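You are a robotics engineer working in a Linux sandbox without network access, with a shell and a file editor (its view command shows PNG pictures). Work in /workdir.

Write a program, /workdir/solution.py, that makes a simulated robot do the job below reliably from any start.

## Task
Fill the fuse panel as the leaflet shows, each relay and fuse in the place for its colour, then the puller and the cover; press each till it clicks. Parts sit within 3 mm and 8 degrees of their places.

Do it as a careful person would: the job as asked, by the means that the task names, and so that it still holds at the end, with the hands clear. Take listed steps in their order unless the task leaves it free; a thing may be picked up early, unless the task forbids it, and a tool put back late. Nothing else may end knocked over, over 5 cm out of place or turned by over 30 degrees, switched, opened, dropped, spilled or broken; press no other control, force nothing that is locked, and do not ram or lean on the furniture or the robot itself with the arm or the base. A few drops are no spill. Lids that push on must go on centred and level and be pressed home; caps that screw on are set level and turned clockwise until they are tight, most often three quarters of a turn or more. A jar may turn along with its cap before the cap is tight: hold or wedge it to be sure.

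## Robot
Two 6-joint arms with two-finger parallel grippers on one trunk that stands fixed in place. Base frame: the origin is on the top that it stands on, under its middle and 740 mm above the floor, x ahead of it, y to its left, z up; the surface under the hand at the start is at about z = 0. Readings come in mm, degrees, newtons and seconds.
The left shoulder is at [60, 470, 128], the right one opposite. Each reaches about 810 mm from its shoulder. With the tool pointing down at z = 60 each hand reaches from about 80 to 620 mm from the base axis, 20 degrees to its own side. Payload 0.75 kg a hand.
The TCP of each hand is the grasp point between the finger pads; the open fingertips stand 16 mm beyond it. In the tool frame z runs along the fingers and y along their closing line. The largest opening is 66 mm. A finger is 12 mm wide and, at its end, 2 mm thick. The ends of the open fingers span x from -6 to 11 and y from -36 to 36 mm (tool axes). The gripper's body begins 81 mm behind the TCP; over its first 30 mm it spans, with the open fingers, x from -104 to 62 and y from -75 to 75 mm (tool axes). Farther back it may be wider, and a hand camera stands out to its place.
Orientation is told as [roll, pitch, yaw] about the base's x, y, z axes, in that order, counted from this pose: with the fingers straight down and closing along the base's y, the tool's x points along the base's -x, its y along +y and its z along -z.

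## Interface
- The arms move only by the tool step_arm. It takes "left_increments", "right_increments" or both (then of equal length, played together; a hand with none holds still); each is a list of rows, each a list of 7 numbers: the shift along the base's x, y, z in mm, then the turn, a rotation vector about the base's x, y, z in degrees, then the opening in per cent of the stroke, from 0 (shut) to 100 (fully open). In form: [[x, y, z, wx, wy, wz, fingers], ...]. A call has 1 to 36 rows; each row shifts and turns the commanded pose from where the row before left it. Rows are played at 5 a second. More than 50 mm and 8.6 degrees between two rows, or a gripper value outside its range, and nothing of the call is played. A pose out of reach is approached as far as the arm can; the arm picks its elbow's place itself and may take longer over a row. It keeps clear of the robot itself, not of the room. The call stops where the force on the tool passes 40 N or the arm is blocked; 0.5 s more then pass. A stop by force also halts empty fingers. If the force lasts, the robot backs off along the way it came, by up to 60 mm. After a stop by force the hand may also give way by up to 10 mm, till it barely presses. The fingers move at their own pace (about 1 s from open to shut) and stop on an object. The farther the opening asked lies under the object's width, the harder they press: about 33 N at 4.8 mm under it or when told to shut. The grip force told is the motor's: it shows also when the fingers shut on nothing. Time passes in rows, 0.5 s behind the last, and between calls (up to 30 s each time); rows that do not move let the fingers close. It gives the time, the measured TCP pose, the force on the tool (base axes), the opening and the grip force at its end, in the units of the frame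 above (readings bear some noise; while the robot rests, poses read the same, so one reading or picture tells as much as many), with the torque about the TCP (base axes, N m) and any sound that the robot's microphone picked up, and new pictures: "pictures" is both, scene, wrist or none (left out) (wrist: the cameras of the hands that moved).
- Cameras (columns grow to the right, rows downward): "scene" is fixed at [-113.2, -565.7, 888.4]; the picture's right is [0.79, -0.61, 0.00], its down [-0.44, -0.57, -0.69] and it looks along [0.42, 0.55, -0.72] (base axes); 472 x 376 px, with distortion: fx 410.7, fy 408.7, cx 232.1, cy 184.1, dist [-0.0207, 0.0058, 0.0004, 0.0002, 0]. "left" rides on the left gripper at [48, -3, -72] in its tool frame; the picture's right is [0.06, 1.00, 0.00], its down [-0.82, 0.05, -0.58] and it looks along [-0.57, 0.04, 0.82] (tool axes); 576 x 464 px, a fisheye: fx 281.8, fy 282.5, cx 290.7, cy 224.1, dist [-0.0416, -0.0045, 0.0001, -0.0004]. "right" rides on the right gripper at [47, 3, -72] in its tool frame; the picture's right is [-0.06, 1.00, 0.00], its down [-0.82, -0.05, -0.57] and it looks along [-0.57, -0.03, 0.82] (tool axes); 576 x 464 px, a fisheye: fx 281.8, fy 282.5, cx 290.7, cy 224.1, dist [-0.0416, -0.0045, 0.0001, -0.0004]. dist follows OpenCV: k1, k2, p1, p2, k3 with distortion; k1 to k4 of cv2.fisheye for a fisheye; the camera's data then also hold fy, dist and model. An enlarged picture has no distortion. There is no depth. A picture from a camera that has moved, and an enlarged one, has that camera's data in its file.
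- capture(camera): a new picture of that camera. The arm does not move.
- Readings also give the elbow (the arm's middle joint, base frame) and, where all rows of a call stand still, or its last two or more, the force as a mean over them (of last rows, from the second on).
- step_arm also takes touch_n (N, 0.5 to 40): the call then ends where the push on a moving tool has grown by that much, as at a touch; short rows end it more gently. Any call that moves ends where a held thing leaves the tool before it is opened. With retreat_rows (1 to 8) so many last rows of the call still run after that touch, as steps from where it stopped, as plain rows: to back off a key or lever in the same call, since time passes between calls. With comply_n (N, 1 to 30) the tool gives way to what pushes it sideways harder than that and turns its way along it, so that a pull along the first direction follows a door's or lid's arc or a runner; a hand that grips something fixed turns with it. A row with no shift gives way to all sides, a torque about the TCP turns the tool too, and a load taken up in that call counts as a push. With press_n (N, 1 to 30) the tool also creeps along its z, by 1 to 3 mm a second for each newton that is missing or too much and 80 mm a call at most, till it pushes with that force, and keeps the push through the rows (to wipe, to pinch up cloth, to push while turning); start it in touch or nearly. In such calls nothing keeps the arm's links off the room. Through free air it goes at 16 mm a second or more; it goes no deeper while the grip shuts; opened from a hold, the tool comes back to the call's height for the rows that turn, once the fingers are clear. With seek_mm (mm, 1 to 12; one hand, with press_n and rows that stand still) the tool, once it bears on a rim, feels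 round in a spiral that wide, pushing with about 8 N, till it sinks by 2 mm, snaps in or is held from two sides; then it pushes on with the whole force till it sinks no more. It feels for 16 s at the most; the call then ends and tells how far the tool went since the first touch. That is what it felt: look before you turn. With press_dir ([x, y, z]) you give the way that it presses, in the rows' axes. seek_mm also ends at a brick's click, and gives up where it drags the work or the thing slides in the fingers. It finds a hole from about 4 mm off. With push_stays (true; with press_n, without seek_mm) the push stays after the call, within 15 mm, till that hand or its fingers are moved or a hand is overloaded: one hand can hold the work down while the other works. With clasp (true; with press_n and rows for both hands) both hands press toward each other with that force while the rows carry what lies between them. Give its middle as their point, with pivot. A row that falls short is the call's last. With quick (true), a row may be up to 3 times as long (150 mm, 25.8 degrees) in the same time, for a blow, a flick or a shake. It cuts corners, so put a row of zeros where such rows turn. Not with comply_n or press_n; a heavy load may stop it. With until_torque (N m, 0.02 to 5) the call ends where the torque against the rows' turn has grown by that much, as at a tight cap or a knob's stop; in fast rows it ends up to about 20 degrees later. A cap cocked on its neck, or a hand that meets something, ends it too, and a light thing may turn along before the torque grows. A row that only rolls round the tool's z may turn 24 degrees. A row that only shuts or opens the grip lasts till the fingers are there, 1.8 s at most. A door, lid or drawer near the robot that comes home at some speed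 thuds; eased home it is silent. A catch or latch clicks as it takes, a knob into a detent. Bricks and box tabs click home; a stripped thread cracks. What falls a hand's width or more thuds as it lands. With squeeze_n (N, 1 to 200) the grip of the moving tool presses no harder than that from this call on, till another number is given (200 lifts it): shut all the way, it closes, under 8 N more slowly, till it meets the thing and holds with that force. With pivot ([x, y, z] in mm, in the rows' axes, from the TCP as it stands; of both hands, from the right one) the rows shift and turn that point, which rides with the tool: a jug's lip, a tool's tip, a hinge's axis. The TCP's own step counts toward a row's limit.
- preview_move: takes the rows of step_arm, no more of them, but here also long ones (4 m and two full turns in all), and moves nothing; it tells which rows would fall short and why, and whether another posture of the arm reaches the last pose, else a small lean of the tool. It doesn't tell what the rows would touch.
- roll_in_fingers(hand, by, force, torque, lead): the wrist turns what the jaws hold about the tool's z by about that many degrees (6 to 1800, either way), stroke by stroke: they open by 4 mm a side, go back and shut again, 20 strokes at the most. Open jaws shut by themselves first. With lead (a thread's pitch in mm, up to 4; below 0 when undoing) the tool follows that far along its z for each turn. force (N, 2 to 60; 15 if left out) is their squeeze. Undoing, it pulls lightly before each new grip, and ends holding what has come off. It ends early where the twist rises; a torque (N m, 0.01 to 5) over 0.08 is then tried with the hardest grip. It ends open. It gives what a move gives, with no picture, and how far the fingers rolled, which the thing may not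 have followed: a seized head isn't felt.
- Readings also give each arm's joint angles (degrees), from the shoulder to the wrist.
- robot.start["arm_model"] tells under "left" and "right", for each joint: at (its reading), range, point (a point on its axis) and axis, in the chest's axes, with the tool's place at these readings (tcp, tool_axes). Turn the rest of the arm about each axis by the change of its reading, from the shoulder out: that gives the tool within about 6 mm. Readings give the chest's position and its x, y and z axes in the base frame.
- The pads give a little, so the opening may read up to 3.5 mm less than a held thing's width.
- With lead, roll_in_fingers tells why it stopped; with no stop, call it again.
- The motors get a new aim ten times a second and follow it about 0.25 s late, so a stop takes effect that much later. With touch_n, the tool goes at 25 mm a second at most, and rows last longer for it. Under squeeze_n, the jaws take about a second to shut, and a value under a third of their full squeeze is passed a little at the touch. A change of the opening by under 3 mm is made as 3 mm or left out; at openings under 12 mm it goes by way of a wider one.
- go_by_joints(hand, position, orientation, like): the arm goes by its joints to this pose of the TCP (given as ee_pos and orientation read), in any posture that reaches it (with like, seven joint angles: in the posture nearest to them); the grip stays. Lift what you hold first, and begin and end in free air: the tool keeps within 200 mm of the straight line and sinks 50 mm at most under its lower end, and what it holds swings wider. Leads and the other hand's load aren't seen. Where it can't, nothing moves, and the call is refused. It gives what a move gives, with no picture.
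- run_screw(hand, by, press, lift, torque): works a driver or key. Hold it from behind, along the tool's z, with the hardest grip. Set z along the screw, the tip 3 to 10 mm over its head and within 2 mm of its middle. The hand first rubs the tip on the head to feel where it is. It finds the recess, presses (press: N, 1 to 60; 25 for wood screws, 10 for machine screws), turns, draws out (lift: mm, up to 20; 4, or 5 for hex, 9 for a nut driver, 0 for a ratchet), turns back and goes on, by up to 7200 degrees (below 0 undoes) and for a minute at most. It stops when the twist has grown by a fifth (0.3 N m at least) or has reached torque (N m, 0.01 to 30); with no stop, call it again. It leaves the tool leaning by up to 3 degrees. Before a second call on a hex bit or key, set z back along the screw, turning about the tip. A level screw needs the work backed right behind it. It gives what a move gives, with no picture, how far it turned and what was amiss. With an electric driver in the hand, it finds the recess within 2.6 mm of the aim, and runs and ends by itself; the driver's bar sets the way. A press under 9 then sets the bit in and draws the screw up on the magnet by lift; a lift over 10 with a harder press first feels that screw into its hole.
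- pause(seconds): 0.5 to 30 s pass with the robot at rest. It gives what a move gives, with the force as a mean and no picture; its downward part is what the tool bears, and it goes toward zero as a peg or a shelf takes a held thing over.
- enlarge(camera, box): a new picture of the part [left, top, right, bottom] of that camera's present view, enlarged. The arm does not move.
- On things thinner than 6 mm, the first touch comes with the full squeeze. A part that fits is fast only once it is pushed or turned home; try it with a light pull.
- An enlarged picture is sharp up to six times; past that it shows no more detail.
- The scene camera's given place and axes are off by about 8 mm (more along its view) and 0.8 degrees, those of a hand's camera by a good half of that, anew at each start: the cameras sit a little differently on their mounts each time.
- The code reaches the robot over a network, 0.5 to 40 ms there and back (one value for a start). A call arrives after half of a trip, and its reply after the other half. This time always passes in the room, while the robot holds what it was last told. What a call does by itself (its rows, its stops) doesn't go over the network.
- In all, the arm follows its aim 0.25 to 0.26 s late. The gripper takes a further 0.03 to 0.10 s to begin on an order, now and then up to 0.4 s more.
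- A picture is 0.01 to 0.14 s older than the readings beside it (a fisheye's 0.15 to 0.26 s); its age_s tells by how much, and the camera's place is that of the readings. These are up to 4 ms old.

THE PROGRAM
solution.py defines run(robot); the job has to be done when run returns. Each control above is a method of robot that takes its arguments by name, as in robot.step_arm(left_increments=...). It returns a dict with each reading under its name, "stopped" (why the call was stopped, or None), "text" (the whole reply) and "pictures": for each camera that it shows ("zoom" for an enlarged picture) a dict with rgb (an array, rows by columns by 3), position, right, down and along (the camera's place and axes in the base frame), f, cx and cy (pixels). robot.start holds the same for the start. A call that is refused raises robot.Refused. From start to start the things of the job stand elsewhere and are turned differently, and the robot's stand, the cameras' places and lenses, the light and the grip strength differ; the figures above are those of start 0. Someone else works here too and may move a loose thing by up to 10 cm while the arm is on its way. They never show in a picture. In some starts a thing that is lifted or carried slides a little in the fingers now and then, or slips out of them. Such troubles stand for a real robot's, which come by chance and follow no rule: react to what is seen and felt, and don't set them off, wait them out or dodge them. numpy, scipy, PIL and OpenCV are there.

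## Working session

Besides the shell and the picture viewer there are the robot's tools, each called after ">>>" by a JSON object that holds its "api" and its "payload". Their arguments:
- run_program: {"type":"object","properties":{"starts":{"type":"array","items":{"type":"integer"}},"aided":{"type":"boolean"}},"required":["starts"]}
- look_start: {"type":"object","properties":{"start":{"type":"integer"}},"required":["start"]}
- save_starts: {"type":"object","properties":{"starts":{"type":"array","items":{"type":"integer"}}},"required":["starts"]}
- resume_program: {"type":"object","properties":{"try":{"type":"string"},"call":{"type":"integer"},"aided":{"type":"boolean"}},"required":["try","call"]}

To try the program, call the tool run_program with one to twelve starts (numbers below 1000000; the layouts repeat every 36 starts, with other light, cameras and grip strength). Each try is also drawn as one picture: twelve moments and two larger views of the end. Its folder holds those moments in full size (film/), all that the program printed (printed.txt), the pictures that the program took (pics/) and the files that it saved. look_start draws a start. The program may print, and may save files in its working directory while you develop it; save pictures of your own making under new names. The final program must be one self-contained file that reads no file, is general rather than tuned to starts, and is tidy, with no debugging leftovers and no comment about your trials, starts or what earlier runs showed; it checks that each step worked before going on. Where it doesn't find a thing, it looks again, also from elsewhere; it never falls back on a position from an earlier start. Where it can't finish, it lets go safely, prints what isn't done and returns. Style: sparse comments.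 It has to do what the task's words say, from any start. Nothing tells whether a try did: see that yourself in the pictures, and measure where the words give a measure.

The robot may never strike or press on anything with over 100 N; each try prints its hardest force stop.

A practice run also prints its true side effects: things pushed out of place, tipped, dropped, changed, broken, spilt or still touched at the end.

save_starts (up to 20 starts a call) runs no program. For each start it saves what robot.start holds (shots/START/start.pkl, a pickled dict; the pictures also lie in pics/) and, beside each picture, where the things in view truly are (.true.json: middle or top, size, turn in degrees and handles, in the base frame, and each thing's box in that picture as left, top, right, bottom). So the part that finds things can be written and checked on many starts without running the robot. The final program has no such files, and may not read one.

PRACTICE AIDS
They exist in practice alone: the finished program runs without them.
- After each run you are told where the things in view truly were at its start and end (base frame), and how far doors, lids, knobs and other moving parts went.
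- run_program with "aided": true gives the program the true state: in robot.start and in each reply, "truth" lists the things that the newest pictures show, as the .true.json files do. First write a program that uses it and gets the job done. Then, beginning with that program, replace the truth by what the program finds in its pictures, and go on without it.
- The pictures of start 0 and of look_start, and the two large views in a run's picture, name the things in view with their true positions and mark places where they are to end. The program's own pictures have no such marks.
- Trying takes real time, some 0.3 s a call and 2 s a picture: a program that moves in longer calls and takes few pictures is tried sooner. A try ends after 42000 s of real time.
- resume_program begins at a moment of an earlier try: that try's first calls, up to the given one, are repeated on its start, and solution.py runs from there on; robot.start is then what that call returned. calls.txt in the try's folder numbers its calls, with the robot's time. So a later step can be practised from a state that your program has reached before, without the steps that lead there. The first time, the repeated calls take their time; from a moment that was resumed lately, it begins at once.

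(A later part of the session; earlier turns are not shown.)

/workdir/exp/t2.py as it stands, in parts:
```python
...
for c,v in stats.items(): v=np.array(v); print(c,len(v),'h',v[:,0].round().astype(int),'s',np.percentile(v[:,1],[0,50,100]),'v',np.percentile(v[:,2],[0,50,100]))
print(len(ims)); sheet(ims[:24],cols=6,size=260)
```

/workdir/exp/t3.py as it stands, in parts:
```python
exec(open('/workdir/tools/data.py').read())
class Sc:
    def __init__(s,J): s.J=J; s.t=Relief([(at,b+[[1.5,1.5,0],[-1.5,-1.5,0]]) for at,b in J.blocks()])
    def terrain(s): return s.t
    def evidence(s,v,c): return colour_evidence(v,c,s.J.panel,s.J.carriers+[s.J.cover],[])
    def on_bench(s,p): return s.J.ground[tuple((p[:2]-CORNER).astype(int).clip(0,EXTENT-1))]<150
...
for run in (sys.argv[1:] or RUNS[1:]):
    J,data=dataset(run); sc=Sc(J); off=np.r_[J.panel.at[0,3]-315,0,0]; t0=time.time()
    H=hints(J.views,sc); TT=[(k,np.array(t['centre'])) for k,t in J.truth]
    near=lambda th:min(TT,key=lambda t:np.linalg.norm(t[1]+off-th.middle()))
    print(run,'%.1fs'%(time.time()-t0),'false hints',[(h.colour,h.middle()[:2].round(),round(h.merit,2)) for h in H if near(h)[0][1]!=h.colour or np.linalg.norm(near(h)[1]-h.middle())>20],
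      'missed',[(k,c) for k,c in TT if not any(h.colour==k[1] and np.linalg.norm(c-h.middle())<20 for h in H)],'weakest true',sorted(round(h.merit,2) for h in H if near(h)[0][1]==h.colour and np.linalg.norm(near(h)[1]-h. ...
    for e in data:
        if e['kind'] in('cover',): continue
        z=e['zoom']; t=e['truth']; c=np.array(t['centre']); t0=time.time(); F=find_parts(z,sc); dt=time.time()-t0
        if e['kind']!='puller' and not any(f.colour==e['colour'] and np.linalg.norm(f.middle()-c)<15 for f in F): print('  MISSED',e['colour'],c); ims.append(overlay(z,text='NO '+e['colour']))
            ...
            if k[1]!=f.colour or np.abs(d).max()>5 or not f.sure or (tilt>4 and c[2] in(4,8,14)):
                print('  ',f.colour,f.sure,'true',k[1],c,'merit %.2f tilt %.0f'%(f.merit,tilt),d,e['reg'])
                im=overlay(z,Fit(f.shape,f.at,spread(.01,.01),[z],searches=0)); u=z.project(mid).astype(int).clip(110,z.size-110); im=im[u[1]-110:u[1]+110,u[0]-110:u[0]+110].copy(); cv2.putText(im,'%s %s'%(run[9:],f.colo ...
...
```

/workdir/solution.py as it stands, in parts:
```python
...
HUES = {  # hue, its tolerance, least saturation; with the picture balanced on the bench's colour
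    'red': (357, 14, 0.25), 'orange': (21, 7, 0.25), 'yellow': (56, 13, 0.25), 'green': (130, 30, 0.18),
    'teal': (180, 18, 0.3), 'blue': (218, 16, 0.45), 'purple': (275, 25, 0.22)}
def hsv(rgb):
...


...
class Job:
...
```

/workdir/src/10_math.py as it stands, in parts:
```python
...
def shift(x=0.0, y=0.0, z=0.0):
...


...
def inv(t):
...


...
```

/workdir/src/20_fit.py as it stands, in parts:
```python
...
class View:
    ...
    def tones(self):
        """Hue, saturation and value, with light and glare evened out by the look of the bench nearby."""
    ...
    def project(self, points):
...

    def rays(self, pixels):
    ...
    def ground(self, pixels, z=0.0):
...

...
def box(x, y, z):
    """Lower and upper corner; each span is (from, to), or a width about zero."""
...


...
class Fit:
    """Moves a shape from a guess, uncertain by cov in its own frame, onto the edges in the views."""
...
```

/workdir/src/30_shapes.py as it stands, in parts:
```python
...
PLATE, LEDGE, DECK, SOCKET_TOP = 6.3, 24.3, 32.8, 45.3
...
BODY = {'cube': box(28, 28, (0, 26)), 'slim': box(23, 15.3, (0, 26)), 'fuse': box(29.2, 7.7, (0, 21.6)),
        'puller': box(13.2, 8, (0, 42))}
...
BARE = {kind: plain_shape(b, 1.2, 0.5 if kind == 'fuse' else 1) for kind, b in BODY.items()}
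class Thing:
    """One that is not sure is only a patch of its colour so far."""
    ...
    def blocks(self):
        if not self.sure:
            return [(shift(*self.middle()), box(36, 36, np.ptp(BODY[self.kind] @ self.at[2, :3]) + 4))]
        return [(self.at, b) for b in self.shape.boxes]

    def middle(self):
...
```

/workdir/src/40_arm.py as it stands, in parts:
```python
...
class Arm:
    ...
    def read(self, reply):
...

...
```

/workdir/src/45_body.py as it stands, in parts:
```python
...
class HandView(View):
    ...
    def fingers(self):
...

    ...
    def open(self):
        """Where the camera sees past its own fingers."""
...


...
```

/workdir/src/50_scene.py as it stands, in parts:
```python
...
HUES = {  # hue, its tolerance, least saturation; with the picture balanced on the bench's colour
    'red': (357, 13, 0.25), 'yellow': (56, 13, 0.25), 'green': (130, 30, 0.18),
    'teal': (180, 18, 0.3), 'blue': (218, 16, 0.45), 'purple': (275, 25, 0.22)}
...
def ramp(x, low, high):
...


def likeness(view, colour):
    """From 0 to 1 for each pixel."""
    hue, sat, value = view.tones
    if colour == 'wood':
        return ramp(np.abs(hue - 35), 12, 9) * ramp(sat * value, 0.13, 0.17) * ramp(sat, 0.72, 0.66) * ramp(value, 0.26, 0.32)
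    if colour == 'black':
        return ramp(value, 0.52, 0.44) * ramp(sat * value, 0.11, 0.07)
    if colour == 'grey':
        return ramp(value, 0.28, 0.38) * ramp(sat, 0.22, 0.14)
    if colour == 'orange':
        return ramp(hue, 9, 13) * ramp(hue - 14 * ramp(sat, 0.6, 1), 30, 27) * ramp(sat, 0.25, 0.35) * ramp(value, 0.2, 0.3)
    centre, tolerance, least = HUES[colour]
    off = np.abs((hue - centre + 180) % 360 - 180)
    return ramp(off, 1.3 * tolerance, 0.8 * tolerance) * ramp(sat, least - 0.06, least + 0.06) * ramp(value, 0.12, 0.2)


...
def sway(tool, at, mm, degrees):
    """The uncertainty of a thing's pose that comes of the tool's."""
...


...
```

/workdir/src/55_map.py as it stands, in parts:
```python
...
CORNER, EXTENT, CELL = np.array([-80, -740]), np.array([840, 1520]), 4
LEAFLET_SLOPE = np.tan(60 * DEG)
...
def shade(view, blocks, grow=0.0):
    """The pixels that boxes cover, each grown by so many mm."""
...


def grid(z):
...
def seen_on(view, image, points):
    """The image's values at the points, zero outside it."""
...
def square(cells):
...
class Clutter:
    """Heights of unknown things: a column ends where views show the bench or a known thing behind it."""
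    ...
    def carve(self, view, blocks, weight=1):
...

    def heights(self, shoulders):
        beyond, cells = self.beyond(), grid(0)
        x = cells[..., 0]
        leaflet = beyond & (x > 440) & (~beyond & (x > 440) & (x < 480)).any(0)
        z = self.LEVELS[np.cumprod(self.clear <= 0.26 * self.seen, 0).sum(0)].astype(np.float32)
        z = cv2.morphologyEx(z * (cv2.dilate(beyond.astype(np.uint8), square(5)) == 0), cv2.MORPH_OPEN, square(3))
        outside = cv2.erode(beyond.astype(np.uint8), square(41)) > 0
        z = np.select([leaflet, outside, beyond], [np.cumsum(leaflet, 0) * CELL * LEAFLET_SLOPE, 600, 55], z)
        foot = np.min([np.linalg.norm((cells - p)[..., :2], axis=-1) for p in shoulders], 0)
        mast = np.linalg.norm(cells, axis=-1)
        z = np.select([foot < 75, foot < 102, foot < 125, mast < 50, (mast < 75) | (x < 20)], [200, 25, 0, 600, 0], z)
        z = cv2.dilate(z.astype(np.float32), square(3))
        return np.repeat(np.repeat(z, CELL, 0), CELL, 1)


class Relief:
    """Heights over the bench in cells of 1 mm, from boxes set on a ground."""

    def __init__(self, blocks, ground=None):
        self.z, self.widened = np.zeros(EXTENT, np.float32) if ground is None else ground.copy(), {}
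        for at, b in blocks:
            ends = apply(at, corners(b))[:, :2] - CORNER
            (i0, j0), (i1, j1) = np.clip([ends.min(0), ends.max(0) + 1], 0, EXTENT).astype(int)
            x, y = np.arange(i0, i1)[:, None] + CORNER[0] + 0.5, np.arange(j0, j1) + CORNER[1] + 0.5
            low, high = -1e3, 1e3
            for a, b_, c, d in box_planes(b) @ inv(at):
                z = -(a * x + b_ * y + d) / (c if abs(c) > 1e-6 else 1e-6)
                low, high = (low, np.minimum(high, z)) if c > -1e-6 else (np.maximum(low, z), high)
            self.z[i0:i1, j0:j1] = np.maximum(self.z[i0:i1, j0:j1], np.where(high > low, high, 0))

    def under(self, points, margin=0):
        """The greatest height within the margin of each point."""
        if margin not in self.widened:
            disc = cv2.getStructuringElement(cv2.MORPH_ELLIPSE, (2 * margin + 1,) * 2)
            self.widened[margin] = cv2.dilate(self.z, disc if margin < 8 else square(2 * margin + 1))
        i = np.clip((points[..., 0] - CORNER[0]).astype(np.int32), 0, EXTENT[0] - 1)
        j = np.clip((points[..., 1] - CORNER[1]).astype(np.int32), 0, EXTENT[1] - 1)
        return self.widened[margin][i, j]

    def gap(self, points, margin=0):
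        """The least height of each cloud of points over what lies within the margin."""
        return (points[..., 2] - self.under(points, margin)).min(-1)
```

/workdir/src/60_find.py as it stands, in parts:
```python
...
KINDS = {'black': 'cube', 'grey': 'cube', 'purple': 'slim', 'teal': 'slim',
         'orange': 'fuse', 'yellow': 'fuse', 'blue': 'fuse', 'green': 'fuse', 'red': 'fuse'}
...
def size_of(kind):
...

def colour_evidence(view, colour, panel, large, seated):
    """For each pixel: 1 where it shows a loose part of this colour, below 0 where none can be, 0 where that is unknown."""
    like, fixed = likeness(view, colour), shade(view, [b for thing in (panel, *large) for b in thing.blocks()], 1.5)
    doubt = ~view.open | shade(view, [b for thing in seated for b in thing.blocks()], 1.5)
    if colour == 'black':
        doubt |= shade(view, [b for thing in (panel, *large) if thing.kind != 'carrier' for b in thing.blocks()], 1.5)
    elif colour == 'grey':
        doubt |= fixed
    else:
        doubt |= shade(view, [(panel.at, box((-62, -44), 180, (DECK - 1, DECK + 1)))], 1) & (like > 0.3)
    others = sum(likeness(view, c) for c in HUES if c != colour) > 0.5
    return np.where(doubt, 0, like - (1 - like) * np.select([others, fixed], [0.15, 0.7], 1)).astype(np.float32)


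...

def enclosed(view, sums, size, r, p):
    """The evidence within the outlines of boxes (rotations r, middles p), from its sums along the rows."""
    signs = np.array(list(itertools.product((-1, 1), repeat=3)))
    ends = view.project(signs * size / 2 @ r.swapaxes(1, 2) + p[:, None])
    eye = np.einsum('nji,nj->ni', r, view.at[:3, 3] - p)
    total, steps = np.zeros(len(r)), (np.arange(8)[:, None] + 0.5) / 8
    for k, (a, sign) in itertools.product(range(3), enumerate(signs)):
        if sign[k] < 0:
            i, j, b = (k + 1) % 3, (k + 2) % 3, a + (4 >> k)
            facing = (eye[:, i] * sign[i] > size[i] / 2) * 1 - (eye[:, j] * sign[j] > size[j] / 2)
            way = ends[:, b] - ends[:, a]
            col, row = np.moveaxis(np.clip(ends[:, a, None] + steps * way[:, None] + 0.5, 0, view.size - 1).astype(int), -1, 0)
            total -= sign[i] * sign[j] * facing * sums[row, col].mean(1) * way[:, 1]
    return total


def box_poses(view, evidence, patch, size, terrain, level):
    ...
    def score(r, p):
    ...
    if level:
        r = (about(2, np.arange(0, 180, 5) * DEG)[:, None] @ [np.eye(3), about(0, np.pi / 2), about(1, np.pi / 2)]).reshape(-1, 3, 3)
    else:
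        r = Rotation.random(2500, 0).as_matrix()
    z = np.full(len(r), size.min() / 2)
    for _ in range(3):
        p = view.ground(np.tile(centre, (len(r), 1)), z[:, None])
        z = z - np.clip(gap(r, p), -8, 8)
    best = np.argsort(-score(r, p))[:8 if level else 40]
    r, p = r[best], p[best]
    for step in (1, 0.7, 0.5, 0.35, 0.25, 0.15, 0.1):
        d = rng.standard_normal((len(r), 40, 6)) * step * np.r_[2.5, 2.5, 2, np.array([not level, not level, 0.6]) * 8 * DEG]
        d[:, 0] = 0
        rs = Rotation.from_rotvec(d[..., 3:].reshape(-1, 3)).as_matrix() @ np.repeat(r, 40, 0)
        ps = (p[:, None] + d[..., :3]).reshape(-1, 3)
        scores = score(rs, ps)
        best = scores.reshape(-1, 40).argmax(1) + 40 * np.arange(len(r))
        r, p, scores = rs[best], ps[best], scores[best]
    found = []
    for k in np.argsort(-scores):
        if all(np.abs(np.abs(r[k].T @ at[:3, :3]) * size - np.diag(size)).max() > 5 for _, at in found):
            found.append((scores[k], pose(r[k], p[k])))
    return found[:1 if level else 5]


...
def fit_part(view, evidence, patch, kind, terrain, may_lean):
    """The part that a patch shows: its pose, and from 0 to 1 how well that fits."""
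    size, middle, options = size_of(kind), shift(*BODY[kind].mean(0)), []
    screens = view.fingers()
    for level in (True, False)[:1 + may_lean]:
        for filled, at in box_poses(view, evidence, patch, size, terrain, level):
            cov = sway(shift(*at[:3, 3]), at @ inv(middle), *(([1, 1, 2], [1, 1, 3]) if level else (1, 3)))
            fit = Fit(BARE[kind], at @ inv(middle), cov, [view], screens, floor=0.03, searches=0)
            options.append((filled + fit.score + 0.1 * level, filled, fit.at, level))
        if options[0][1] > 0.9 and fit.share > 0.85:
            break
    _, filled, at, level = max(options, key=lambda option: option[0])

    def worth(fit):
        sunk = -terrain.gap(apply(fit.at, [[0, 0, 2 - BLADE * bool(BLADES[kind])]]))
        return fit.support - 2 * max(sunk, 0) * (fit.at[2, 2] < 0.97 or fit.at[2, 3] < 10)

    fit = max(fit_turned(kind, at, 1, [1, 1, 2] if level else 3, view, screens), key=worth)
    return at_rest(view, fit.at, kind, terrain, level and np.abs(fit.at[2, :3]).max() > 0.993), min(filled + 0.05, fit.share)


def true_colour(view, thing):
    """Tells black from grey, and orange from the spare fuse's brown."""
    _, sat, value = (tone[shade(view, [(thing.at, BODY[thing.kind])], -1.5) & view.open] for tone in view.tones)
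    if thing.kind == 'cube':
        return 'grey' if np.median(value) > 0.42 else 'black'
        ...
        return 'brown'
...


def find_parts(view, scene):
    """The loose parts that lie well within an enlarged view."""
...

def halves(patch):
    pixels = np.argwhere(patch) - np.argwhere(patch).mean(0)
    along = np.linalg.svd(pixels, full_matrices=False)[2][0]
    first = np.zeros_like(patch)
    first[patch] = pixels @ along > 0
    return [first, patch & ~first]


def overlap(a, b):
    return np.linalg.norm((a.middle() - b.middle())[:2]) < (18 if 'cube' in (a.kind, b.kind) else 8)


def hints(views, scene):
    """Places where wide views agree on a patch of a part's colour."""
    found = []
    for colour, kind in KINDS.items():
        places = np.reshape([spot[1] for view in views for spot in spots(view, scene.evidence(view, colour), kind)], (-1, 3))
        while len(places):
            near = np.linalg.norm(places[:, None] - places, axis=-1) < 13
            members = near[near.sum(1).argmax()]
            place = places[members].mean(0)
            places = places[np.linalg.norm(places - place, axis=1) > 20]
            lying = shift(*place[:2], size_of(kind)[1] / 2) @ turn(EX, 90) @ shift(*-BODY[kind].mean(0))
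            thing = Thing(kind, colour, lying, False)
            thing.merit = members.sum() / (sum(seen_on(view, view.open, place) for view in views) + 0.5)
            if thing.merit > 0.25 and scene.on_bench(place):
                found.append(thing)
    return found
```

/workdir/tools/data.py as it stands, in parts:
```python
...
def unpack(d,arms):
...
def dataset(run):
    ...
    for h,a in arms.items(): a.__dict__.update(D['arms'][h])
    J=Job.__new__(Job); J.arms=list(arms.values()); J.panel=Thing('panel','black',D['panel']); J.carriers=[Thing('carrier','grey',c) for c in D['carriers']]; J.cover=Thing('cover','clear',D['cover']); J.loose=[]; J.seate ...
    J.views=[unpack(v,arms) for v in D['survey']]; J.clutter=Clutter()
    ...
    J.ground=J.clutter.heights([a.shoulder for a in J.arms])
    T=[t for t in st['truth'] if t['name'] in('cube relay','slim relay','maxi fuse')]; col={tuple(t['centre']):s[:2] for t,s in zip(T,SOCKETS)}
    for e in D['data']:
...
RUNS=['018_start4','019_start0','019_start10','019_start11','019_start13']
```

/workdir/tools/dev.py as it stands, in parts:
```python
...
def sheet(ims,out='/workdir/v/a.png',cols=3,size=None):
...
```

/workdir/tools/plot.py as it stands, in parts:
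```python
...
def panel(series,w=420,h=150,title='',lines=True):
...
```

```bash
cd /workdir; python3 - <<'E'
p='/workdir/src/60_find.py'; s=open(p).read()
a=s.index("def colour_evidence("); b=s.index("def enclosed(")
s=s[:a]+s[b:]
a=s.index("def true_colour("); 
s=s[:a]+'''def halves(patch):
    pixels = np.argwhere(patch) - np.argwhere(patch).mean(0)
    first = np.zeros_like(patch)
    first[patch] = pixels @ np.linalg.svd(pixels, full_matrices=False)[2][0] > 0
    return [first, patch & ~first]


def apart(a, b):
    return np.linalg.norm((a.middle() - b.middle())[:2])


def overlap(a, b):
    return apart(a, b) < (18 if 'cube' in (a.kind, b.kind) else 8)


def blocks_of(things):
    return [block for thing in things if thing for block in thing.blocks()]


class Scene:
    """What is where on the bench."""

    def __init__(self):
        self.panel = self.cover = None
        self.carriers, self.loose, self.seated = [], [], []
        self.ground, self.outside = np.zeros(EXTENT, np.float32), Relief([])

    def fixtures(self):
        return blocks_of([self.panel, self.cover, *self.carriers, *self.seated])

    def relief(self, without=None):
        things = [self.panel, self.cover, *self.carriers, *self.seated, *self.loose]
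        return Relief(blocks_of(thing for thing in things if thing is not without), self.ground)

    def terrain(self):
        """What a loose part can lie on."""
        return Relief([(at, b + [[1.5, 1.5, 0], [-1.5, -1.5, 0]]) for at, b in self.fixtures()])

    def evidences(self, view):
        """For each colour and pixel: 1 where a loose part shows, below 0 where none can be, 0 where that is unknown."""
        dark, carriers, seated = (shade(view, blocks_of(things), 1.5) for things in ([self.panel, self.cover], self.carriers, self.seated))
        labels = shade(view, [(self.panel.at, box((-62, -44), 180, (DECK - 1, DECK + 1)))], 1)
        likes = {colour: likeness(view, colour) for colour in KINDS}
        for colour, like in likes.items():
            doubt = {'black': dark, 'grey': dark | carriers}.get(colour, labels & (like > 0.3)) | seated | ~view.open
            others = sum(likes[c] for c in HUES if c != colour) > 0.5
            against = np.select([others, dark | carriers], [0.15, 0.7], 1)
            yield colour, np.where(doubt, 0, like - (1 - like) * against).astype(np.float32)

    def spots(self, view, evidence, kind, terrain):
        """Patches on the bench that are about as large as such a part: mask, place, area in parts."""
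        width, thick, height = size_of(kind)
        per_mm = view.f[0] / (view.at[2, 3] - thick)
        mask = cv2.morphologyEx((evidence > 0.1).astype(np.uint8), cv2.MORPH_CLOSE, square(int(1.5 * per_mm) + 1))
        mask = cv2.morphologyEx(mask, cv2.MORPH_OPEN, square(int((10 if kind == 'cube' else 3) * per_mm) + 1))
        _, labels, stats, centres = cv2.connectedComponentsWithStats(mask)
        for k in np.flatnonzero(stats[:, 4] > 20)[1:]:
            ray = view.ground(np.tile(centres[k], (40, 1)), np.arange(78, -1, -2)[:, None] + 0.7 * thick)
            place = ray[np.argmax(ray[:, 2] - 0.7 * thick <= terrain.under(ray) + 0.01)]
            pixel = view.rays(centres[k] + [[0, 0], [1, 0], [0, 1]]) * np.linalg.norm(place - view.at[:3, 3])
            area = stats[k, 4] * np.linalg.norm(np.cross(*(pixel[1:] - pixel[0]))) / (width * height)
            if 0.3 + 0.2 * (kind == 'cube') < area < 3.4 and not self.outside.under(place, 10 * (kind == 'cube')):
                yield labels == k, place, area

    def hints(self, views):
        """Places where wide views agree on a patch of a part's colour."""
        terrain, found, spots = self.terrain(), [], {colour: [] for colour in KINDS}
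        for view in views:
            for colour, evidence in self.evidences(view):
                spots[colour] += [place for _, place, _ in self.spots(view, evidence, KINDS[colour], terrain)]
        for colour, kind in KINDS.items():
            places = np.reshape(spots[colour], (-1, 3))
            while len(places):
                near = np.linalg.norm((places[:, None] - places)[..., :2], axis=-1) < 13
                members = near[near.sum(1).argmax()]
                place = places[members].mean(0)
                places = places[np.linalg.norm((places - place)[:, :2], axis=1) > 20]
                thing = Thing(kind, colour, shift(*place - BODY[kind].mean(0)), False)
                thing.merit = members.sum() / (sum(seen_on(view, view.open, place) for view in views) + 0.5)
                found += [thing] * bool(thing.merit > 0.15 and members.sum() >= min(2, len(views)))
        return found

    def parts(self, view):
        """The loose parts that show whole in an enlarged view."""
        terrain, found, shut = self.terrain(), [], cv2.dilate((~view.open).astype(np.uint8), square(5)) > 0
        spots = [(colour, evidence, *spot) for colour, evidence in self.evidences(view)
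                 for spot in self.spots(view, evidence, KINDS[colour], terrain)]
        for colour, evidence, patch, place, area in spots:
            if (patch & shut).any():
                continue
            kind, several = KINDS[colour], area > (2.3 if KINDS[colour] == 'cube' else 1.7)
            crowded = several or sum(np.linalg.norm(other[3] - place) < 36 for other in spots) > 1
            for piece in halves(patch) if several else [patch]:
                at, merit = fit_part(view, evidence, piece, kind, terrain, crowded or terrain.under(place, 26) > 0)
                found.append(Thing(kind, colour, at, merit > 0.66))
                found[-1].merit, found[-1].colour = merit, self.true_colour(view, found[-1])
        found.sort(key=lambda thing: -thing.merit)
        return [thing for k, thing in enumerate(found) if not any(overlap(thing, other) for other in found[:k])]

    def true_colour(self, view, thing):
        """Tells black from grey, and orange from the brown of the spare fuse in its carrier."""
        value = np.median(np.r_[view.tones[2][shade(view, [(thing.at, BODY[thing.kind])], -1.5)], 0.5])
        if thing.kind == 'cube':
            return 'grey' if value > 0.58 else 'black'
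        spare = thing.colour == 'orange' and value < 0.85 and Relief(blocks_of(self.carriers)).under(thing.middle()) > 0
        return 'brown' if spare else thing.colour
'''
open(p,'w').write(s)
p='/workdir/src/30_shapes.py'; s=open(p).read()
s=s.replace("box(36, 36, np.ptp(BODY[self.kind] @ self.at[2, :3]) + 4))]","box(36, 36, 28))]")
open(p,'w').write(s)
p='/workdir/src/55_map.py'; s=open(p).read()
a=s.index("    def heights(self, shoulders):"); b=s.index("class Relief")
s=s[:a]+'''    def heights(self, shoulders):
        """The heights of tall things and of the bench's surroundings, and the cells that these take up."""
        beyond, cells = self.beyond(), grid(0)
        x = cells[..., 0]
        leaflet = beyond & (x > 440) & (~beyond & (x > 440) & (x < 480)).any(0)
        z = self.LEVELS[np.cumprod(self.clear <= 0.26 * self.seen, 0).sum(0)].astype(np.float32)
        z = cv2.morphologyEx(z * (cv2.dilate(beyond.astype(np.uint8), square(5)) == 0), cv2.MORPH_OPEN, square(3))
        z *= cv2.dilate(cv2.erode((z >= 65).astype(np.uint8), square(5)), square(13))
        outside = cv2.erode(beyond.astype(np.uint8), square(41)) > 0
        z = np.select([leaflet, outside, beyond], [np.cumsum(leaflet, 0) * CELL * LEAFLET_SLOPE, 600, 55], z)
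        foot = np.min([np.linalg.norm((cells - p)[..., :2], axis=-1) for p in shoulders], 0)
        mast = np.linalg.norm(cells, axis=-1)
        z = np.select([foot < 75, foot < 102, foot < 125, mast < 50, (mast < 75) | (x < 20)], [200, 25, 0, 600, 0], z)
        taken = np.pad((z > 0)[1:-1, 1:-1], 1, constant_values=True) | (x < 10)
        z = cv2.dilate(z.astype(np.float32), square(3))
        return [np.kron(a, np.ones((CELL, CELL))).astype(np.float32) for a in (z, taken)]


'''+s[b:]
open(p,'w').write(s)
p='/workdir/tools/data.py'; s=open(p).read()
a=s.index("    J=Job.__new__"); b=s.index("    T=[t for")
s=s[:a]+'''    J=Scene(); J.arms=list(arms.values()); J.panel=Thing('panel','black',D['panel']); J.carriers=[Thing('carrier','grey',c) for c in D['carriers']]; J.cover=Thing('cover','clear',D['cover'])
    J.views=[unpack(v,arms) for v in D['survey']]; J.clutter=Clutter()
    for v in J.views: J.clutter.carve(v,J.fixtures())
    J.ground,t=J.clutter.heights([a.shoulder for a in J.arms]); J.outside=Relief([],t)
'''+s[b:]
open(p,'w').write(s)
p='/workdir/exp/t3.py'; s=open(p).read()
a=s.index("class Sc"); b=s.index("ims=[]")
s=s[:a]+s[b:]
s=s.replace("sc=Sc(J); ","").replace("hints(J.views,sc)","J.hints(J.views)").replace("find_parts(z,sc)","J.parts(z)").replace("h.middle()[:2].round(),round(h.merit,2)","h.middle().round().tolist(),float(round(h.merit,2))").replace("sorted(round(h.merit,2)","sorted(float(round(h.merit,2))")
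s=s.replace("                print('  ',f.colour","                if len(ims)<24: print('  ',f.colour")
s+="\nprint(len(ims))\n"
open(p,'w').write(s)
E
python3 exp/t3.py
```

```text
019_start0 0.9s false hints [('orange', [324.0, 326.0, 21.0], 0.67)] missed [] weakest true [0.67, 0.77, 0.77]
   grey False true grey [184.  73.  14.] merit 0.52 tilt 0 [ 1.71 -9.51  0.  ] True
   grey False true grey [184.  73.  14.] merit 0.22 tilt 0 [ 3.17 -9.33  0.  ] True
   purple False true purple [447.  -7.   8.] merit 0.41 tilt 0 [-1.11  2.15 -0.35] True
   black False true black [ 375. -182.   14.] merit 0.60 tilt 0 [ 2.94 -0.54  0.  ] True
   black False true black [358. -73.  14.] merit 0.45 tilt 0 [-6.72  1.35  0.  ] True
019_start10 1.0s false hints [('black', [555.0, -225.0, 20.0], 0.4), ('black', [551.0, -39.0, 20.0], 0.27), ('grey', [525.0, -200.0, 20.0], 0.47), ('grey', [532.0, -0.0, 20.0], 0.32), ('grey', [203.0, -86.0, 20.0], 0.19), ('orange', [330.0, 174.0, 21.0], 0.67), ('green', [207.0, -140.0, 5.0], 0.21)] missed [] weakest true [0.35, 0.62, 0.7]
   brown False true yellow [270. 103.  12.] merit 0.54 tilt 2 [52.79 65.4  10.7 ] True
   orange False true yellow [404. 115.   4.] merit 0.42 tilt 17 [-24.35   2.44  11.79] True
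   purple False true purple [196.  18.   8.] merit 0.51 tilt 0 [4.06 3.27 3.5 ] True
   green False true green [121.  62.   4.] merit 0.14 tilt 0 [ 4.58  9.96 -0.15] True
   grey False true grey [466. -68.  14.] merit 0.58 tilt 0 [1.78 1.95 0.  ] True
   grey True true grey [466. -68.  14.] merit 0.67 tilt 0 [ 4.37 28.57  0.  ] True
019_start11 0.9s false hints [('orange', [331.0, 227.0, 21.0], 0.72), ('green', [200.0, 124.0, 5.0], 0.57)] missed [(('fuse', 'orange'), array([170.,  47.,   4.]))] weakest true [0.53, 0.59, 0.63]
  MISSED orange [195. 209.   4.]
   blue False true blue [343. 183.  10.] merit 0.58 tilt 23 [ 3.15  0.77 -0.91] True
   green False true green [340. 161.  10.] merit 0.60 tilt 0 [-0.02  2.24  0.15] True
   blue False true blue [343. 183.  10.] merit 0.48 tilt 0 [ 2.02  3.11 -6.15] True
   red True true red [427.  32.   4.] merit 0.68 tilt 0 [ 9.08  0.42 10.6 ] False
   green True true green [460. 105.   4.] merit 0.97 tilt 0 [ 0.71  6.14 -0.15] False
   black False true grey [479.  39.  14.] merit 0.51 tilt 0 [113.63  32.73   0.  ] False
   grey False true grey [479.  39.  14.] merit 0.40 tilt 0 [6.32 1.8  0.  ] False
  MISSED orange [170.  47.   4.]
   teal False true teal [189. 120.   8.] merit 0.46 tilt 0 [ 4.45  2.89 10.75] True
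   orange False true orange [170.  47.   4.] merit 0.39 tilt 0 [10.65  2.6  12.55] True
   grey False true grey [479.  39.  14.] merit 0.24 tilt 0 [-3.71 -4.9   0.  ] True
   black False true black [ 392. -224.   14.] merit 0.51 tilt 0 [-3.2   2.32  0.  ] True
019_start13 0.8s false hints [('black', [526.0, -86.0, 20.0], 0.32), ('black', [539.0, -275.0, 20.0], 0.35), ('black', [543.0, -169.0, 20.0], 0.27), ('black', [526.0, -119.0, 20.0], 0.21), ('grey', [505.0, -259.0, 20.0], 0.4), ('orange', [328.0, 174.0, 21.0], 0.67)] missed [] weakest true [0.35, 0.67, 0.67]
140
[[ 0.14  0.   -6.72 -9.51 -6.15  0.11]
 [ 0.41  0.   -2.35 -2.08 -0.35  0.12]
 [ 0.91  0.    0.41  0.44 -0.15  0.27]
 [ 0.99  0.5   4.07  3.72  0.8   0.61]
 [ 1.   30.98 10.65 28.57 12.55  0.67]]
black [0.22 0.28 0.39 0.24 0.31 0.41]
grey [0.79 0.83 0.87 0.81 0.88 0.94]
orange [0.88 1.   1.09 0.89 1.01 1.1 ]
other-black [0.36 0.46 0.56 0.46 0.76 0.97]
other-brown [0.57 0.57 0.57 0.71 0.71 0.71]
other-grey [0.74 0.81 0.87 0.76 0.82 0.88]
other-orange [0.65 0.74 0.83 0.66 0.75 0.83]
34
```

View /workdir/v/a.png

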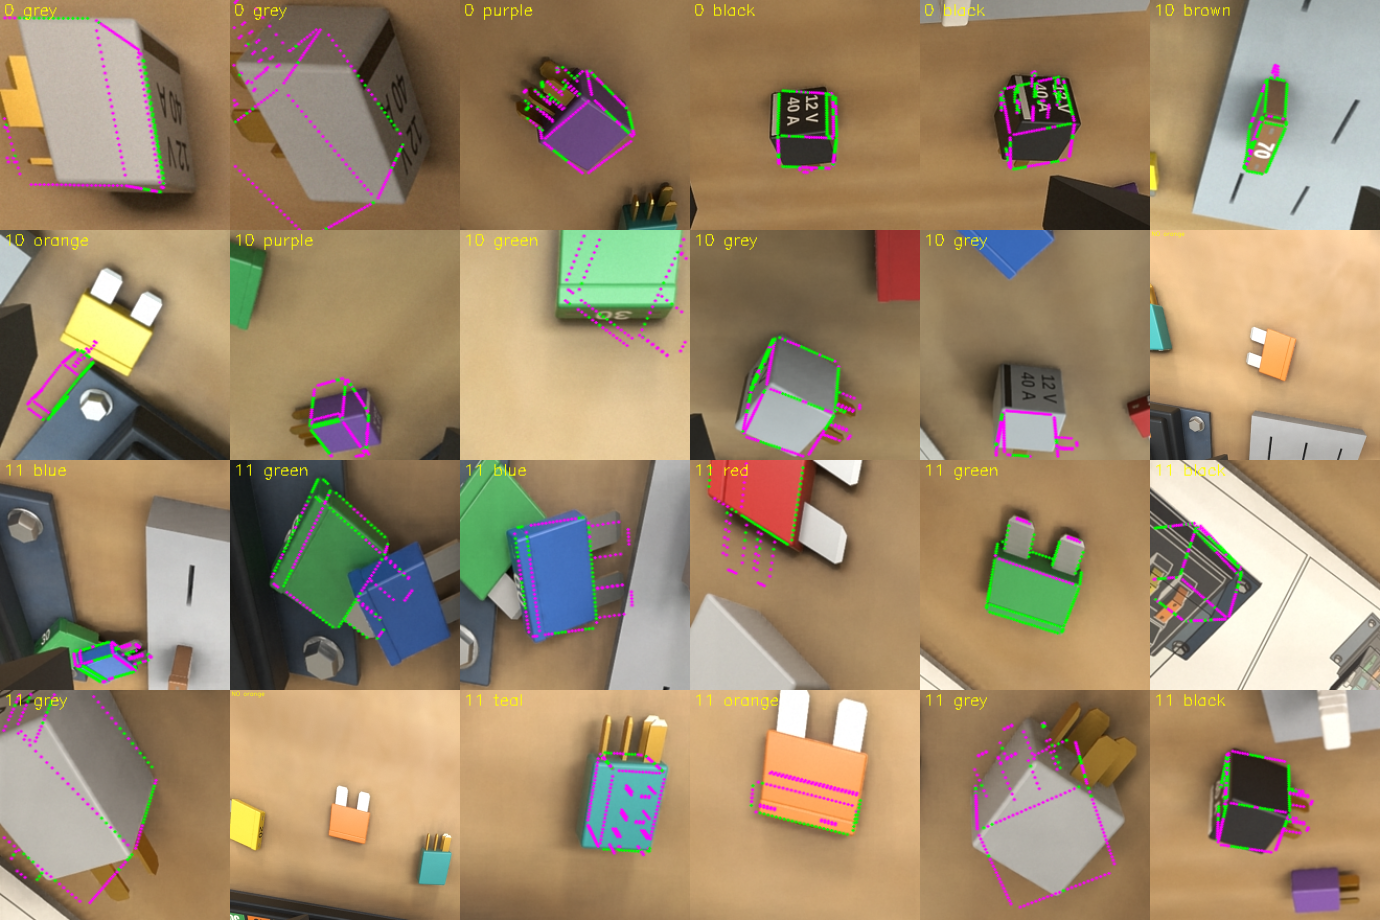

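```bash
cd /workdir; cat > exp/t7.py <<'E'
exec(open('/workdir/tools/data.py').read())
for run in RUNS[1:]:
    J,data=dataset(run); off=np.r_[J.panel.at[0,3]-315,0,0]
    for e in data:
        if e['colour'] not in sys.argv[1:]: continue
        z=e['zoom']; c=np.array(e['truth']['centre'])+off; u=z.project(c+[0,0,4]).astype(int); k=int(z.f[0]/200*9)
        P=z.smooth[u[1]-k:u[1]+k,u[0]-k:u[0]+k].reshape(-1,3); h=hsv(P[None])[:,0]; sel=h[1]>=np.percentile(h[1],60)
        T=[np.median(t[u[1]-k:u[1]+k,u[0]-k:u[0]+k].ravel()[sel]) for t in z.tones]; ring=z.smooth[u[1]-5*k:u[1]+5*k,u[0]-5*k:u[0]+5*k].reshape(-1,3)
        print(run[4:],e['colour'],c.round(),'raw',np.median(P[sel],0).round(),np.median(h[:,sel],1),'norm',np.array(T),'wood',np.median(ring,0).round(),hsv(np.median(ring,0)[None,None]).ravel())
E
python3 exp/t7.py orange teal
```

```text
start0 orange [129. 237.   4.] raw [300. 195. 132.] [22.5   0.56  1.18] norm [22.87  0.59  1.  ] wood [216. 178. 125.] [34.68  0.42  0.85]
start0 orange [129. 237.   4.] raw [250. 128.  44.] [24.51  0.82  0.98] norm [24.64  0.82  0.97] wood [179. 139.  96.] [31.03  0.47  0.7 ]
start0 orange [192. 184.   4.] raw [280. 169. 100.] [23.27  0.64  1.1 ] norm [23.54  0.66  1.03] wood [199. 160. 112.] [33.4   0.44  0.78]
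start0 orange [192. 184.   4.] raw [255. 132.  46.] [24.62  0.82  1.  ] norm [25.01  0.82  1.05] wood [167. 131.  88.] [32.79  0.47  0.65]
start0 teal [442.  69.   8.] raw [102. 194. 188.] [175.97   0.47   0.76] norm [173.87   0.47   0.75] wood [179. 148. 105.] [34.49  0.41  0.7 ]
start10 orange [206. 245.   4.] raw [249. 143.  66.] [25.33  0.73  0.98] norm [25.7   0.74  0.99] wood [180. 144. 101.] [32.82  0.44  0.71]
start10 orange [206. 245.   4.] raw [229. 118.  44.] [24.07  0.81  0.9 ] norm [24.51  0.81  1.  ] wood [160. 124.  86.] [30.69  0.46  0.63]
start10 orange [476. 242.   4.] raw [249. 134.  48.] [25.75  0.8   0.97] norm [26.    0.81  0.96] wood [180. 143.  99.] [32.41  0.45  0.71]
start10 orange [476. 242.   4.] raw [244. 124.  44.] [24.23  0.82  0.96] norm [24.76  0.81  0.99] wood [170. 129.  86.] [30.56  0.49  0.67]
start10 teal [ 208. -147.    8.] raw [ 70. 167. 161.] [176.72   0.58   0.65] norm [174.26   0.58   0.71] wood [158. 129.  91.] [33.81  0.42  0.62]
start11 orange [199. 209.   4.] raw [236. 168.  93.] [31.81  0.61  0.92] norm [32.11  0.61  0.77] wood [216. 173. 123.] [32.71  0.43  0.85]
start11 orange [199. 209.   4.] raw [220. 116.  46.] [24.04  0.79  0.86] norm [24.23  0.79  0.94] wood [165. 129.  88.] [31.97  0.46  0.65]
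start11 teal [193. 120.   8.] raw [ 96. 187. 181.] [176.03   0.49   0.73] norm [172.17   0.47   0.65] wood [197. 166. 120.] [36.03  0.39  0.77]
start11 orange [174.  47.   4.] raw [236. 162.  98.] [28.1   0.58  0.92] norm [29.03  0.58  0.81] wood [202. 162. 113.] [32.69  0.44  0.79]
start11 orange [174.  47.   4.] raw [236. 144.  61.] [28.49  0.74  0.92] norm [28.37  0.74  0.88] wood [194. 154. 106.] [32.89  0.45  0.76]
start13 orange [174. 325.   4.] raw [245. 150.  88.] [23.54  0.64  0.96] norm [24.    0.66  1.01] wood [169. 138.  98.] [33.75  0.42  0.66]
start13 orange [174. 325.   4.] raw [221. 116.  45.] [24.15  0.8   0.87] norm [24.6   0.8   1.04] wood [151. 117.  82.] [30.61  0.45  0.59]
start13 orange [390. 119.   6.] raw [218. 112.  36.] [25.08  0.83  0.85] norm [25.42  0.84  1.09] wood [140. 111.  78.] [31.56  0.44  0.55]
start13 orange [390. 119.   6.] raw [197. 101.  36.] [23.98  0.82  0.77] norm [24.5   0.81  1.07] wood [126.  98.  62.] [33.57  0.51  0.49]
start13 teal [ 113. -203.    8.] raw [ 80. 179. 176.] [178.49   0.55   0.7 ] norm [175.51   0.54   0.68] wood [178. 150. 107.] [36.53  0.4   0.7 ]
```

```bash
cd /workdir; python3 - <<'E'
p='/workdir/src/50_scene.py'; s=open(p).read()
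s=s.replace("'green': (130, 30, 0.18)","'green': (128, 26, 0.18)")
s=s.replace("""        return ramp(hue, 9, 13) * ramp(hue - 14 * ramp(sat, 0.6, 1), 30, 27) * ramp(sat, 0.25, 0.35) * ramp(value, 0.2, 0.3)""",
"""        hue = hue - 14 * np.maximum(ramp(sat, 0.6, 1), (view.rgb[..., 0] > 250) * ramp(sat, 0.5, 0.56) * (hue > 24))
        return ramp(hue, 6, 10) * ramp(hue, 30, 27) * ramp(sat, 0.25, 0.35) * ramp(value, 0.2, 0.3)""")
open(p,'w').write(s)
p='/workdir/src/60_find.py'; s=open(p).read()
s=s.replace("""        likes = {colour: likeness(view, colour) for colour in KINDS}
        for colour, like in likes.items():
            doubt = {'black': dark, 'grey': dark | carriers}.get(colour, labels & (like > 0.3)) | seated | ~view.open
            others = sum(likes[c] for c in HUES if c != colour) > 0.5
            against = np.select([others, dark | carriers], [0.15, 0.7], 1)
""","""        against = 0.15 + 0.85 * likeness(view, 'wood') * ramp(view.tones[2], 0.3, 0.5) + 0.3 * (dark | carriers)
        for colour in KINDS:
            like = likeness(view, colour)
            doubt = {'black': dark, 'grey': dark | carriers}.get(colour, labels & (like > 0.3)) | seated | ~view.open
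""")
s=s.replace("    best = np.argsort(-score(r, p))[:8 if level else 40]\n","""    scores = score(r, p)
    best = [k + 3 * n for k in range(3) for n in np.argsort(-scores[k::3])[:7 if level else 14]]
""")
s=s.replace("return found[:1 if level else 5]","return [(score, at) for score, at in found[:6] if score > found[0][0] - 0.3]")
s=s.replace("""            cov = sway(shift(*at[:3, 3]), at @ inv(middle), *(([1, 1, 2], [1, 1, 3]) if level else (1, 3)))
            fit = Fit(BARE[kind], at @ inv(middle), cov, [view], screens, floor=0.03, searches=0)
            options.append((filled + fit.score + 0.1 * level, filled, fit.at, level))
        if options[0][1] > 0.9 and fit.share > 0.85:
            break
    _, filled, at, level = max(options, key=lambda option: option[0])
""","""            cov = sway(shift(*at[:3, 3]), at @ inv(middle), *((2, [0.8, 0.8, 5]) if level else (1.5, 5)))
            fit = Fit(BARE[kind], at @ inv(middle), cov, [view], screens, floor=0.03, searches=1)
            inside = shade(view, [(fit.at, BODY[kind])])
            filled = (evidence * inside * (near | (evidence < 0))).sum() / patch.sum()
            options.append((filled + 1.5 * fit.score + 0.1 * level, filled, fit, level))
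            _, filled, fit, best_level = max(options, key=lambda option: option[0])
            if filled > 0.9 and fit.share > 0.9:
                break
        if filled > 0.88 and fit.share > 0.88:
            break
    at, level = fit.at, best_level
""")
s=s.replace("    screens = view.fingers()\n","    screens, near = view.fingers(), cv2.dilate(patch.astype(np.uint8), square(9)) > 0\n")
s=s.replace("min(filled + 0.05, fit.share)","min(filled + 0.15, fit.share)")
open(p,'w').write(s)
E
python3 exp/t3.py | cut -c1-260
```

```text
019_start0 0.9s false hints [('grey', [605.0, 19.0, 20.0], 0.21), ('orange', [324.0, 327.0, 21.0], 0.57), ('orange', [228.0, 260.0, 5.0], 0.17)] missed [] weakest true [0.76, 0.77, 0.89]
019_start10 0.9s false hints [('black', [558.0, -223.0, 20.0], 0.53), ('black', [569.0, -121.0, 20.0], 0.4), ('black', [553.0, -43.0, 20.0], 0.4), ('grey', [525.0, -205.0, 20.0], 0.47), ('grey', [203.0, -85.0, 20.0], 0.29), ('grey', [530.0, -5.0, 20.0], 0.21),
   yellow True true yellow [404. 115.   4.] merit 0.77 tilt 6 [-2.6   0.67  0.25] True
   orange False true yellow [404. 115.   4.] merit 0.41 tilt 17 [-23.89   1.91  11.77] True
   black False true green [466.  88.   4.] merit 0.26 tilt 0 [ 76.96 -19.76  10.  ] True
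   green False true green [121.  62.   4.] merit 0.57 tilt 0 [ 0.81  1.23 -0.15] True
   grey False true grey [466. -68.  14.] merit 0.66 tilt 41 [ 4.83 -1.46  6.69] True
019_start11 0.9s false hints [('black', [554.0, 32.0, 20.0], 0.17), ('black', [245.0, -434.0, 20.0], 0.36), ('orange', [332.0, 227.0, 21.0], 0.64), ('orange', [266.0, -420.0, 5.0], 0.27), ('orange', [726.0, -10.0, 5.0], 0.27), ('green', [200.0, 129.0, 5.0], 0.
   red True true red [427.  32.   4.] merit 0.68 tilt 0 [ 9.03  0.43 10.6 ] False
   green True true green [460. 105.   4.] merit 0.98 tilt 0 [ 0.7   6.13 -0.15] False
   black False true grey [479.  39.  14.] merit 0.52 tilt 0 [114.91  36.36   0.  ] False
019_start13 0.9s false hints [('black', [529.0, -88.0, 20.0], 0.42), ('black', [536.0, -274.0, 20.0], 0.47), ('black', [549.0, -176.0, 20.0], 0.53), ('black', [243.0, -493.0, 20.0], 0.57), ('black', [524.0, -115.0, 20.0], 0.21), ('black', [593.0, -206.0, 20.0]
   yellow False true green [457. 111.   4.] merit 0.22 tilt 0 [114.25 -40.08  -0.15] True
   black False true grey [ 322. -350.   14.] merit 0.51 tilt 0 [221.86  71.01   0.  ] False
140
[[ 0.57  0.   -4.65 -3.07 -1.85  0.14]
 [ 0.73  0.   -1.86 -1.99 -0.35  0.16]
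 [ 0.94  0.    0.4   0.33 -0.15  0.4 ]
 [ 1.   19.5   1.95  3.59  0.08  0.96]
 [ 1.   41.1   9.03  6.13 10.6   1.37]]
black [0.22 0.28 0.39 0.24 0.31 0.41]
grey [0.65 0.82 0.87 0.76 0.87 0.94]
orange [0.78 1.   1.09 0.79 1.01 1.1 ]
other-black [0.36 0.37 0.53 0.46 0.55 0.89]
other-orange [0.64 0.64 0.64 0.66 0.66 0.66]
10
```

View /workdir/v/a.png

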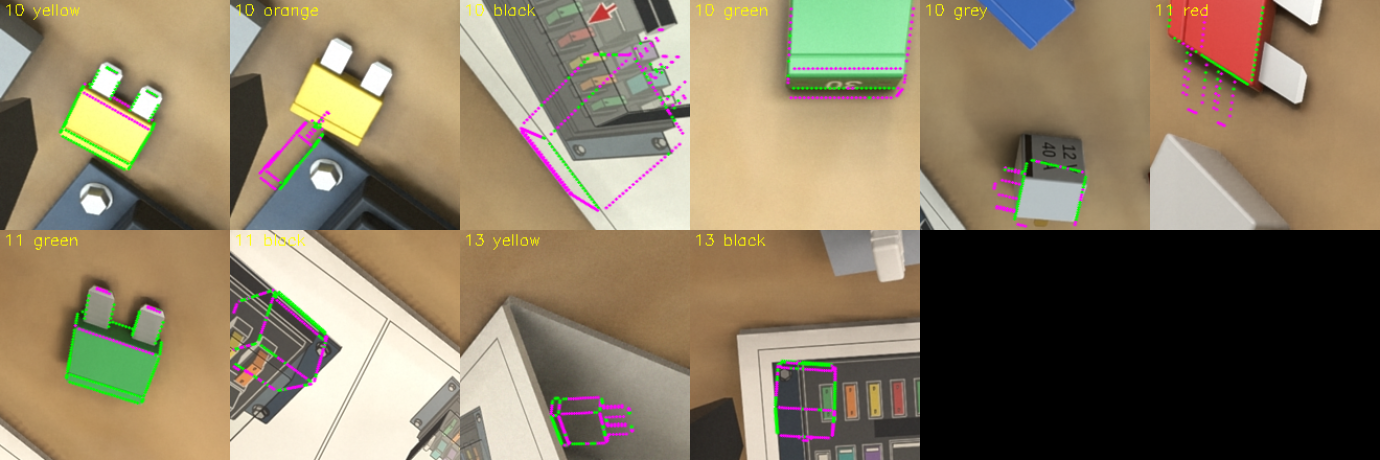

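```bash
cd /workdir; cat > exp/t8.py <<'E'
exec(open('/workdir/tools/data.py').read())
ims=[]
for run in RUNS[1:]:
    J,data=dataset(run); c=J.clutter
    r=(c.clear[0]/(c.seen[0]+1e-3)); im=np.dstack([r,r,np.where(c.seen[0]>0,r,.6)])*255; im=im.astype(np.uint8).copy(); o=J.outside.z[::4,::4]>0; im[o]=im[o]//2+[100,0,0]
    for h in J.hints(J.views): cv2.circle(im,tuple(((h.middle()[:2]-CORNER)/4).astype(int)[::-1].tolist()),3,(0,200,0),-1)
    g=np.dstack([np.clip(J.ground[::4,::4]*2,0,255)]*3).astype(np.uint8); ims.append(np.vstack([im,g])[::-1,::-1])
sheet(ims,cols=4)
E
python3 exp/t8.py
```

```text
(no output)
```

View /workdir/v/a.png

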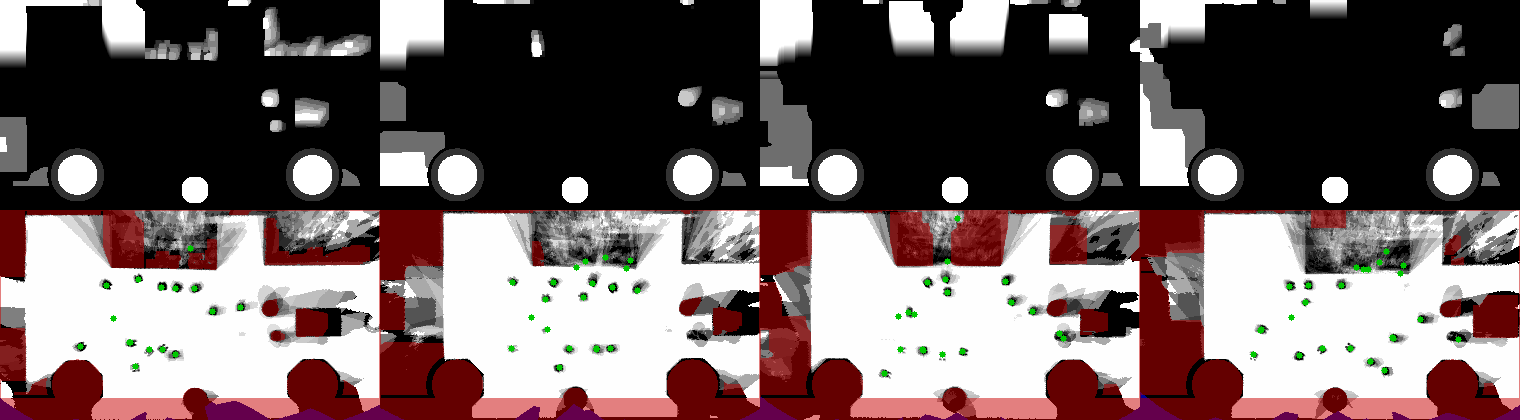

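```bash
cd /workdir; sed -i 's/(sat > 0.2) \& (sat < 0.62)/(sat > 0.32) \& (sat < 0.58)/' src/20_fit.py; sed -i "s/ramp(np.abs(hue - 35), 12, 9) \* ramp(sat \* value, 0.13, 0.17) \* ramp(sat, 0.72, 0.66)/ramp(np.abs(hue - 35), 12, 9) * ramp(sat * value, 0.13, 0.17) * ramp(np.abs(sat - 0.48), 0.23, 0.18)/" src/50_scene.py; python3 exp/t8.py; python3 exp/t3.py | cut -c1-330; python3 exp/t8.py
```

```text
019_start0 0.8s false hints [('orange', [324.0, 326.0, 21.0], 0.67), ('orange', [228.0, 261.0, 5.0], 0.17)] missed [] weakest true [0.77, 0.86, 0.89]
019_start10 0.9s false hints [('grey', [203.0, -85.0, 20.0], 0.29), ('orange', [331.0, 174.0, 21.0], 0.76)] missed [] weakest true [0.35, 0.71, 0.78]
   brown False true yellow [270. 103.  12.] merit 0.48 tilt 0 [53.39 65.55 10.23] True
   yellow True true yellow [404. 115.   4.] merit 0.71 tilt 21 [-3.33  0.59  3.58] True
   green False true green [121.  62.   4.] merit 0.57 tilt 0 [ 0.81  1.23 -0.15] True
   grey True true grey [466. -68.  14.] merit 0.67 tilt 38 [ 4.29 13.05 12.37] True
019_start11 0.8s false hints [('black', [247.0, -432.0, 20.0], 0.36), ('orange', [332.0, 228.0, 21.0], 0.64), ('orange', [269.0, -422.0, 5.0], 0.27), ('green', [200.0, 129.0, 5.0], 0.19)] missed [] weakest true [0.43, 0.53, 0.7]
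   red True true red [427.  32.   4.] merit 0.68 tilt 0 [ 9.05  0.43 10.6 ] False
   green True true green [460. 105.   4.] merit 0.97 tilt 0 [ 0.7   6.13 -0.15] False
019_start13 0.8s false hints [('black', [243.0, -493.0, 20.0], 0.57), ('grey', [152.0, -142.0, 20.0], 0.27), ('grey', [247.0, -233.0, 20.0], 0.19), ('orange', [328.0, 173.0, 21.0], 0.76), ('orange', [281.0, 299.0, 5.0], 0.42)] missed [] weakest true [0.47, 0.67, 0.76]
140
[[ 0.57  0.   -4.65 -3.09 -1.85  0.15]
 [ 0.75  0.   -1.85 -1.87 -0.35  0.15]
 [ 0.94  0.    0.4   0.36 -0.15  0.43]
 [ 1.   21.57  1.95  3.61  0.    0.97]
 [ 1.   38.27  9.05 13.05 12.37  1.33]]
black [0.22 0.28 0.39 0.24 0.31 0.41]
grey [0.65 0.81 0.86 0.75 0.86 0.88]
orange [0.78 1.   1.09 0.8  1.   1.1 ]
other-brown [0.56 0.56 0.56 0.71 0.71 0.71]
other-grey [0.86 0.86 0.86 0.87 0.87 0.87]
6
```

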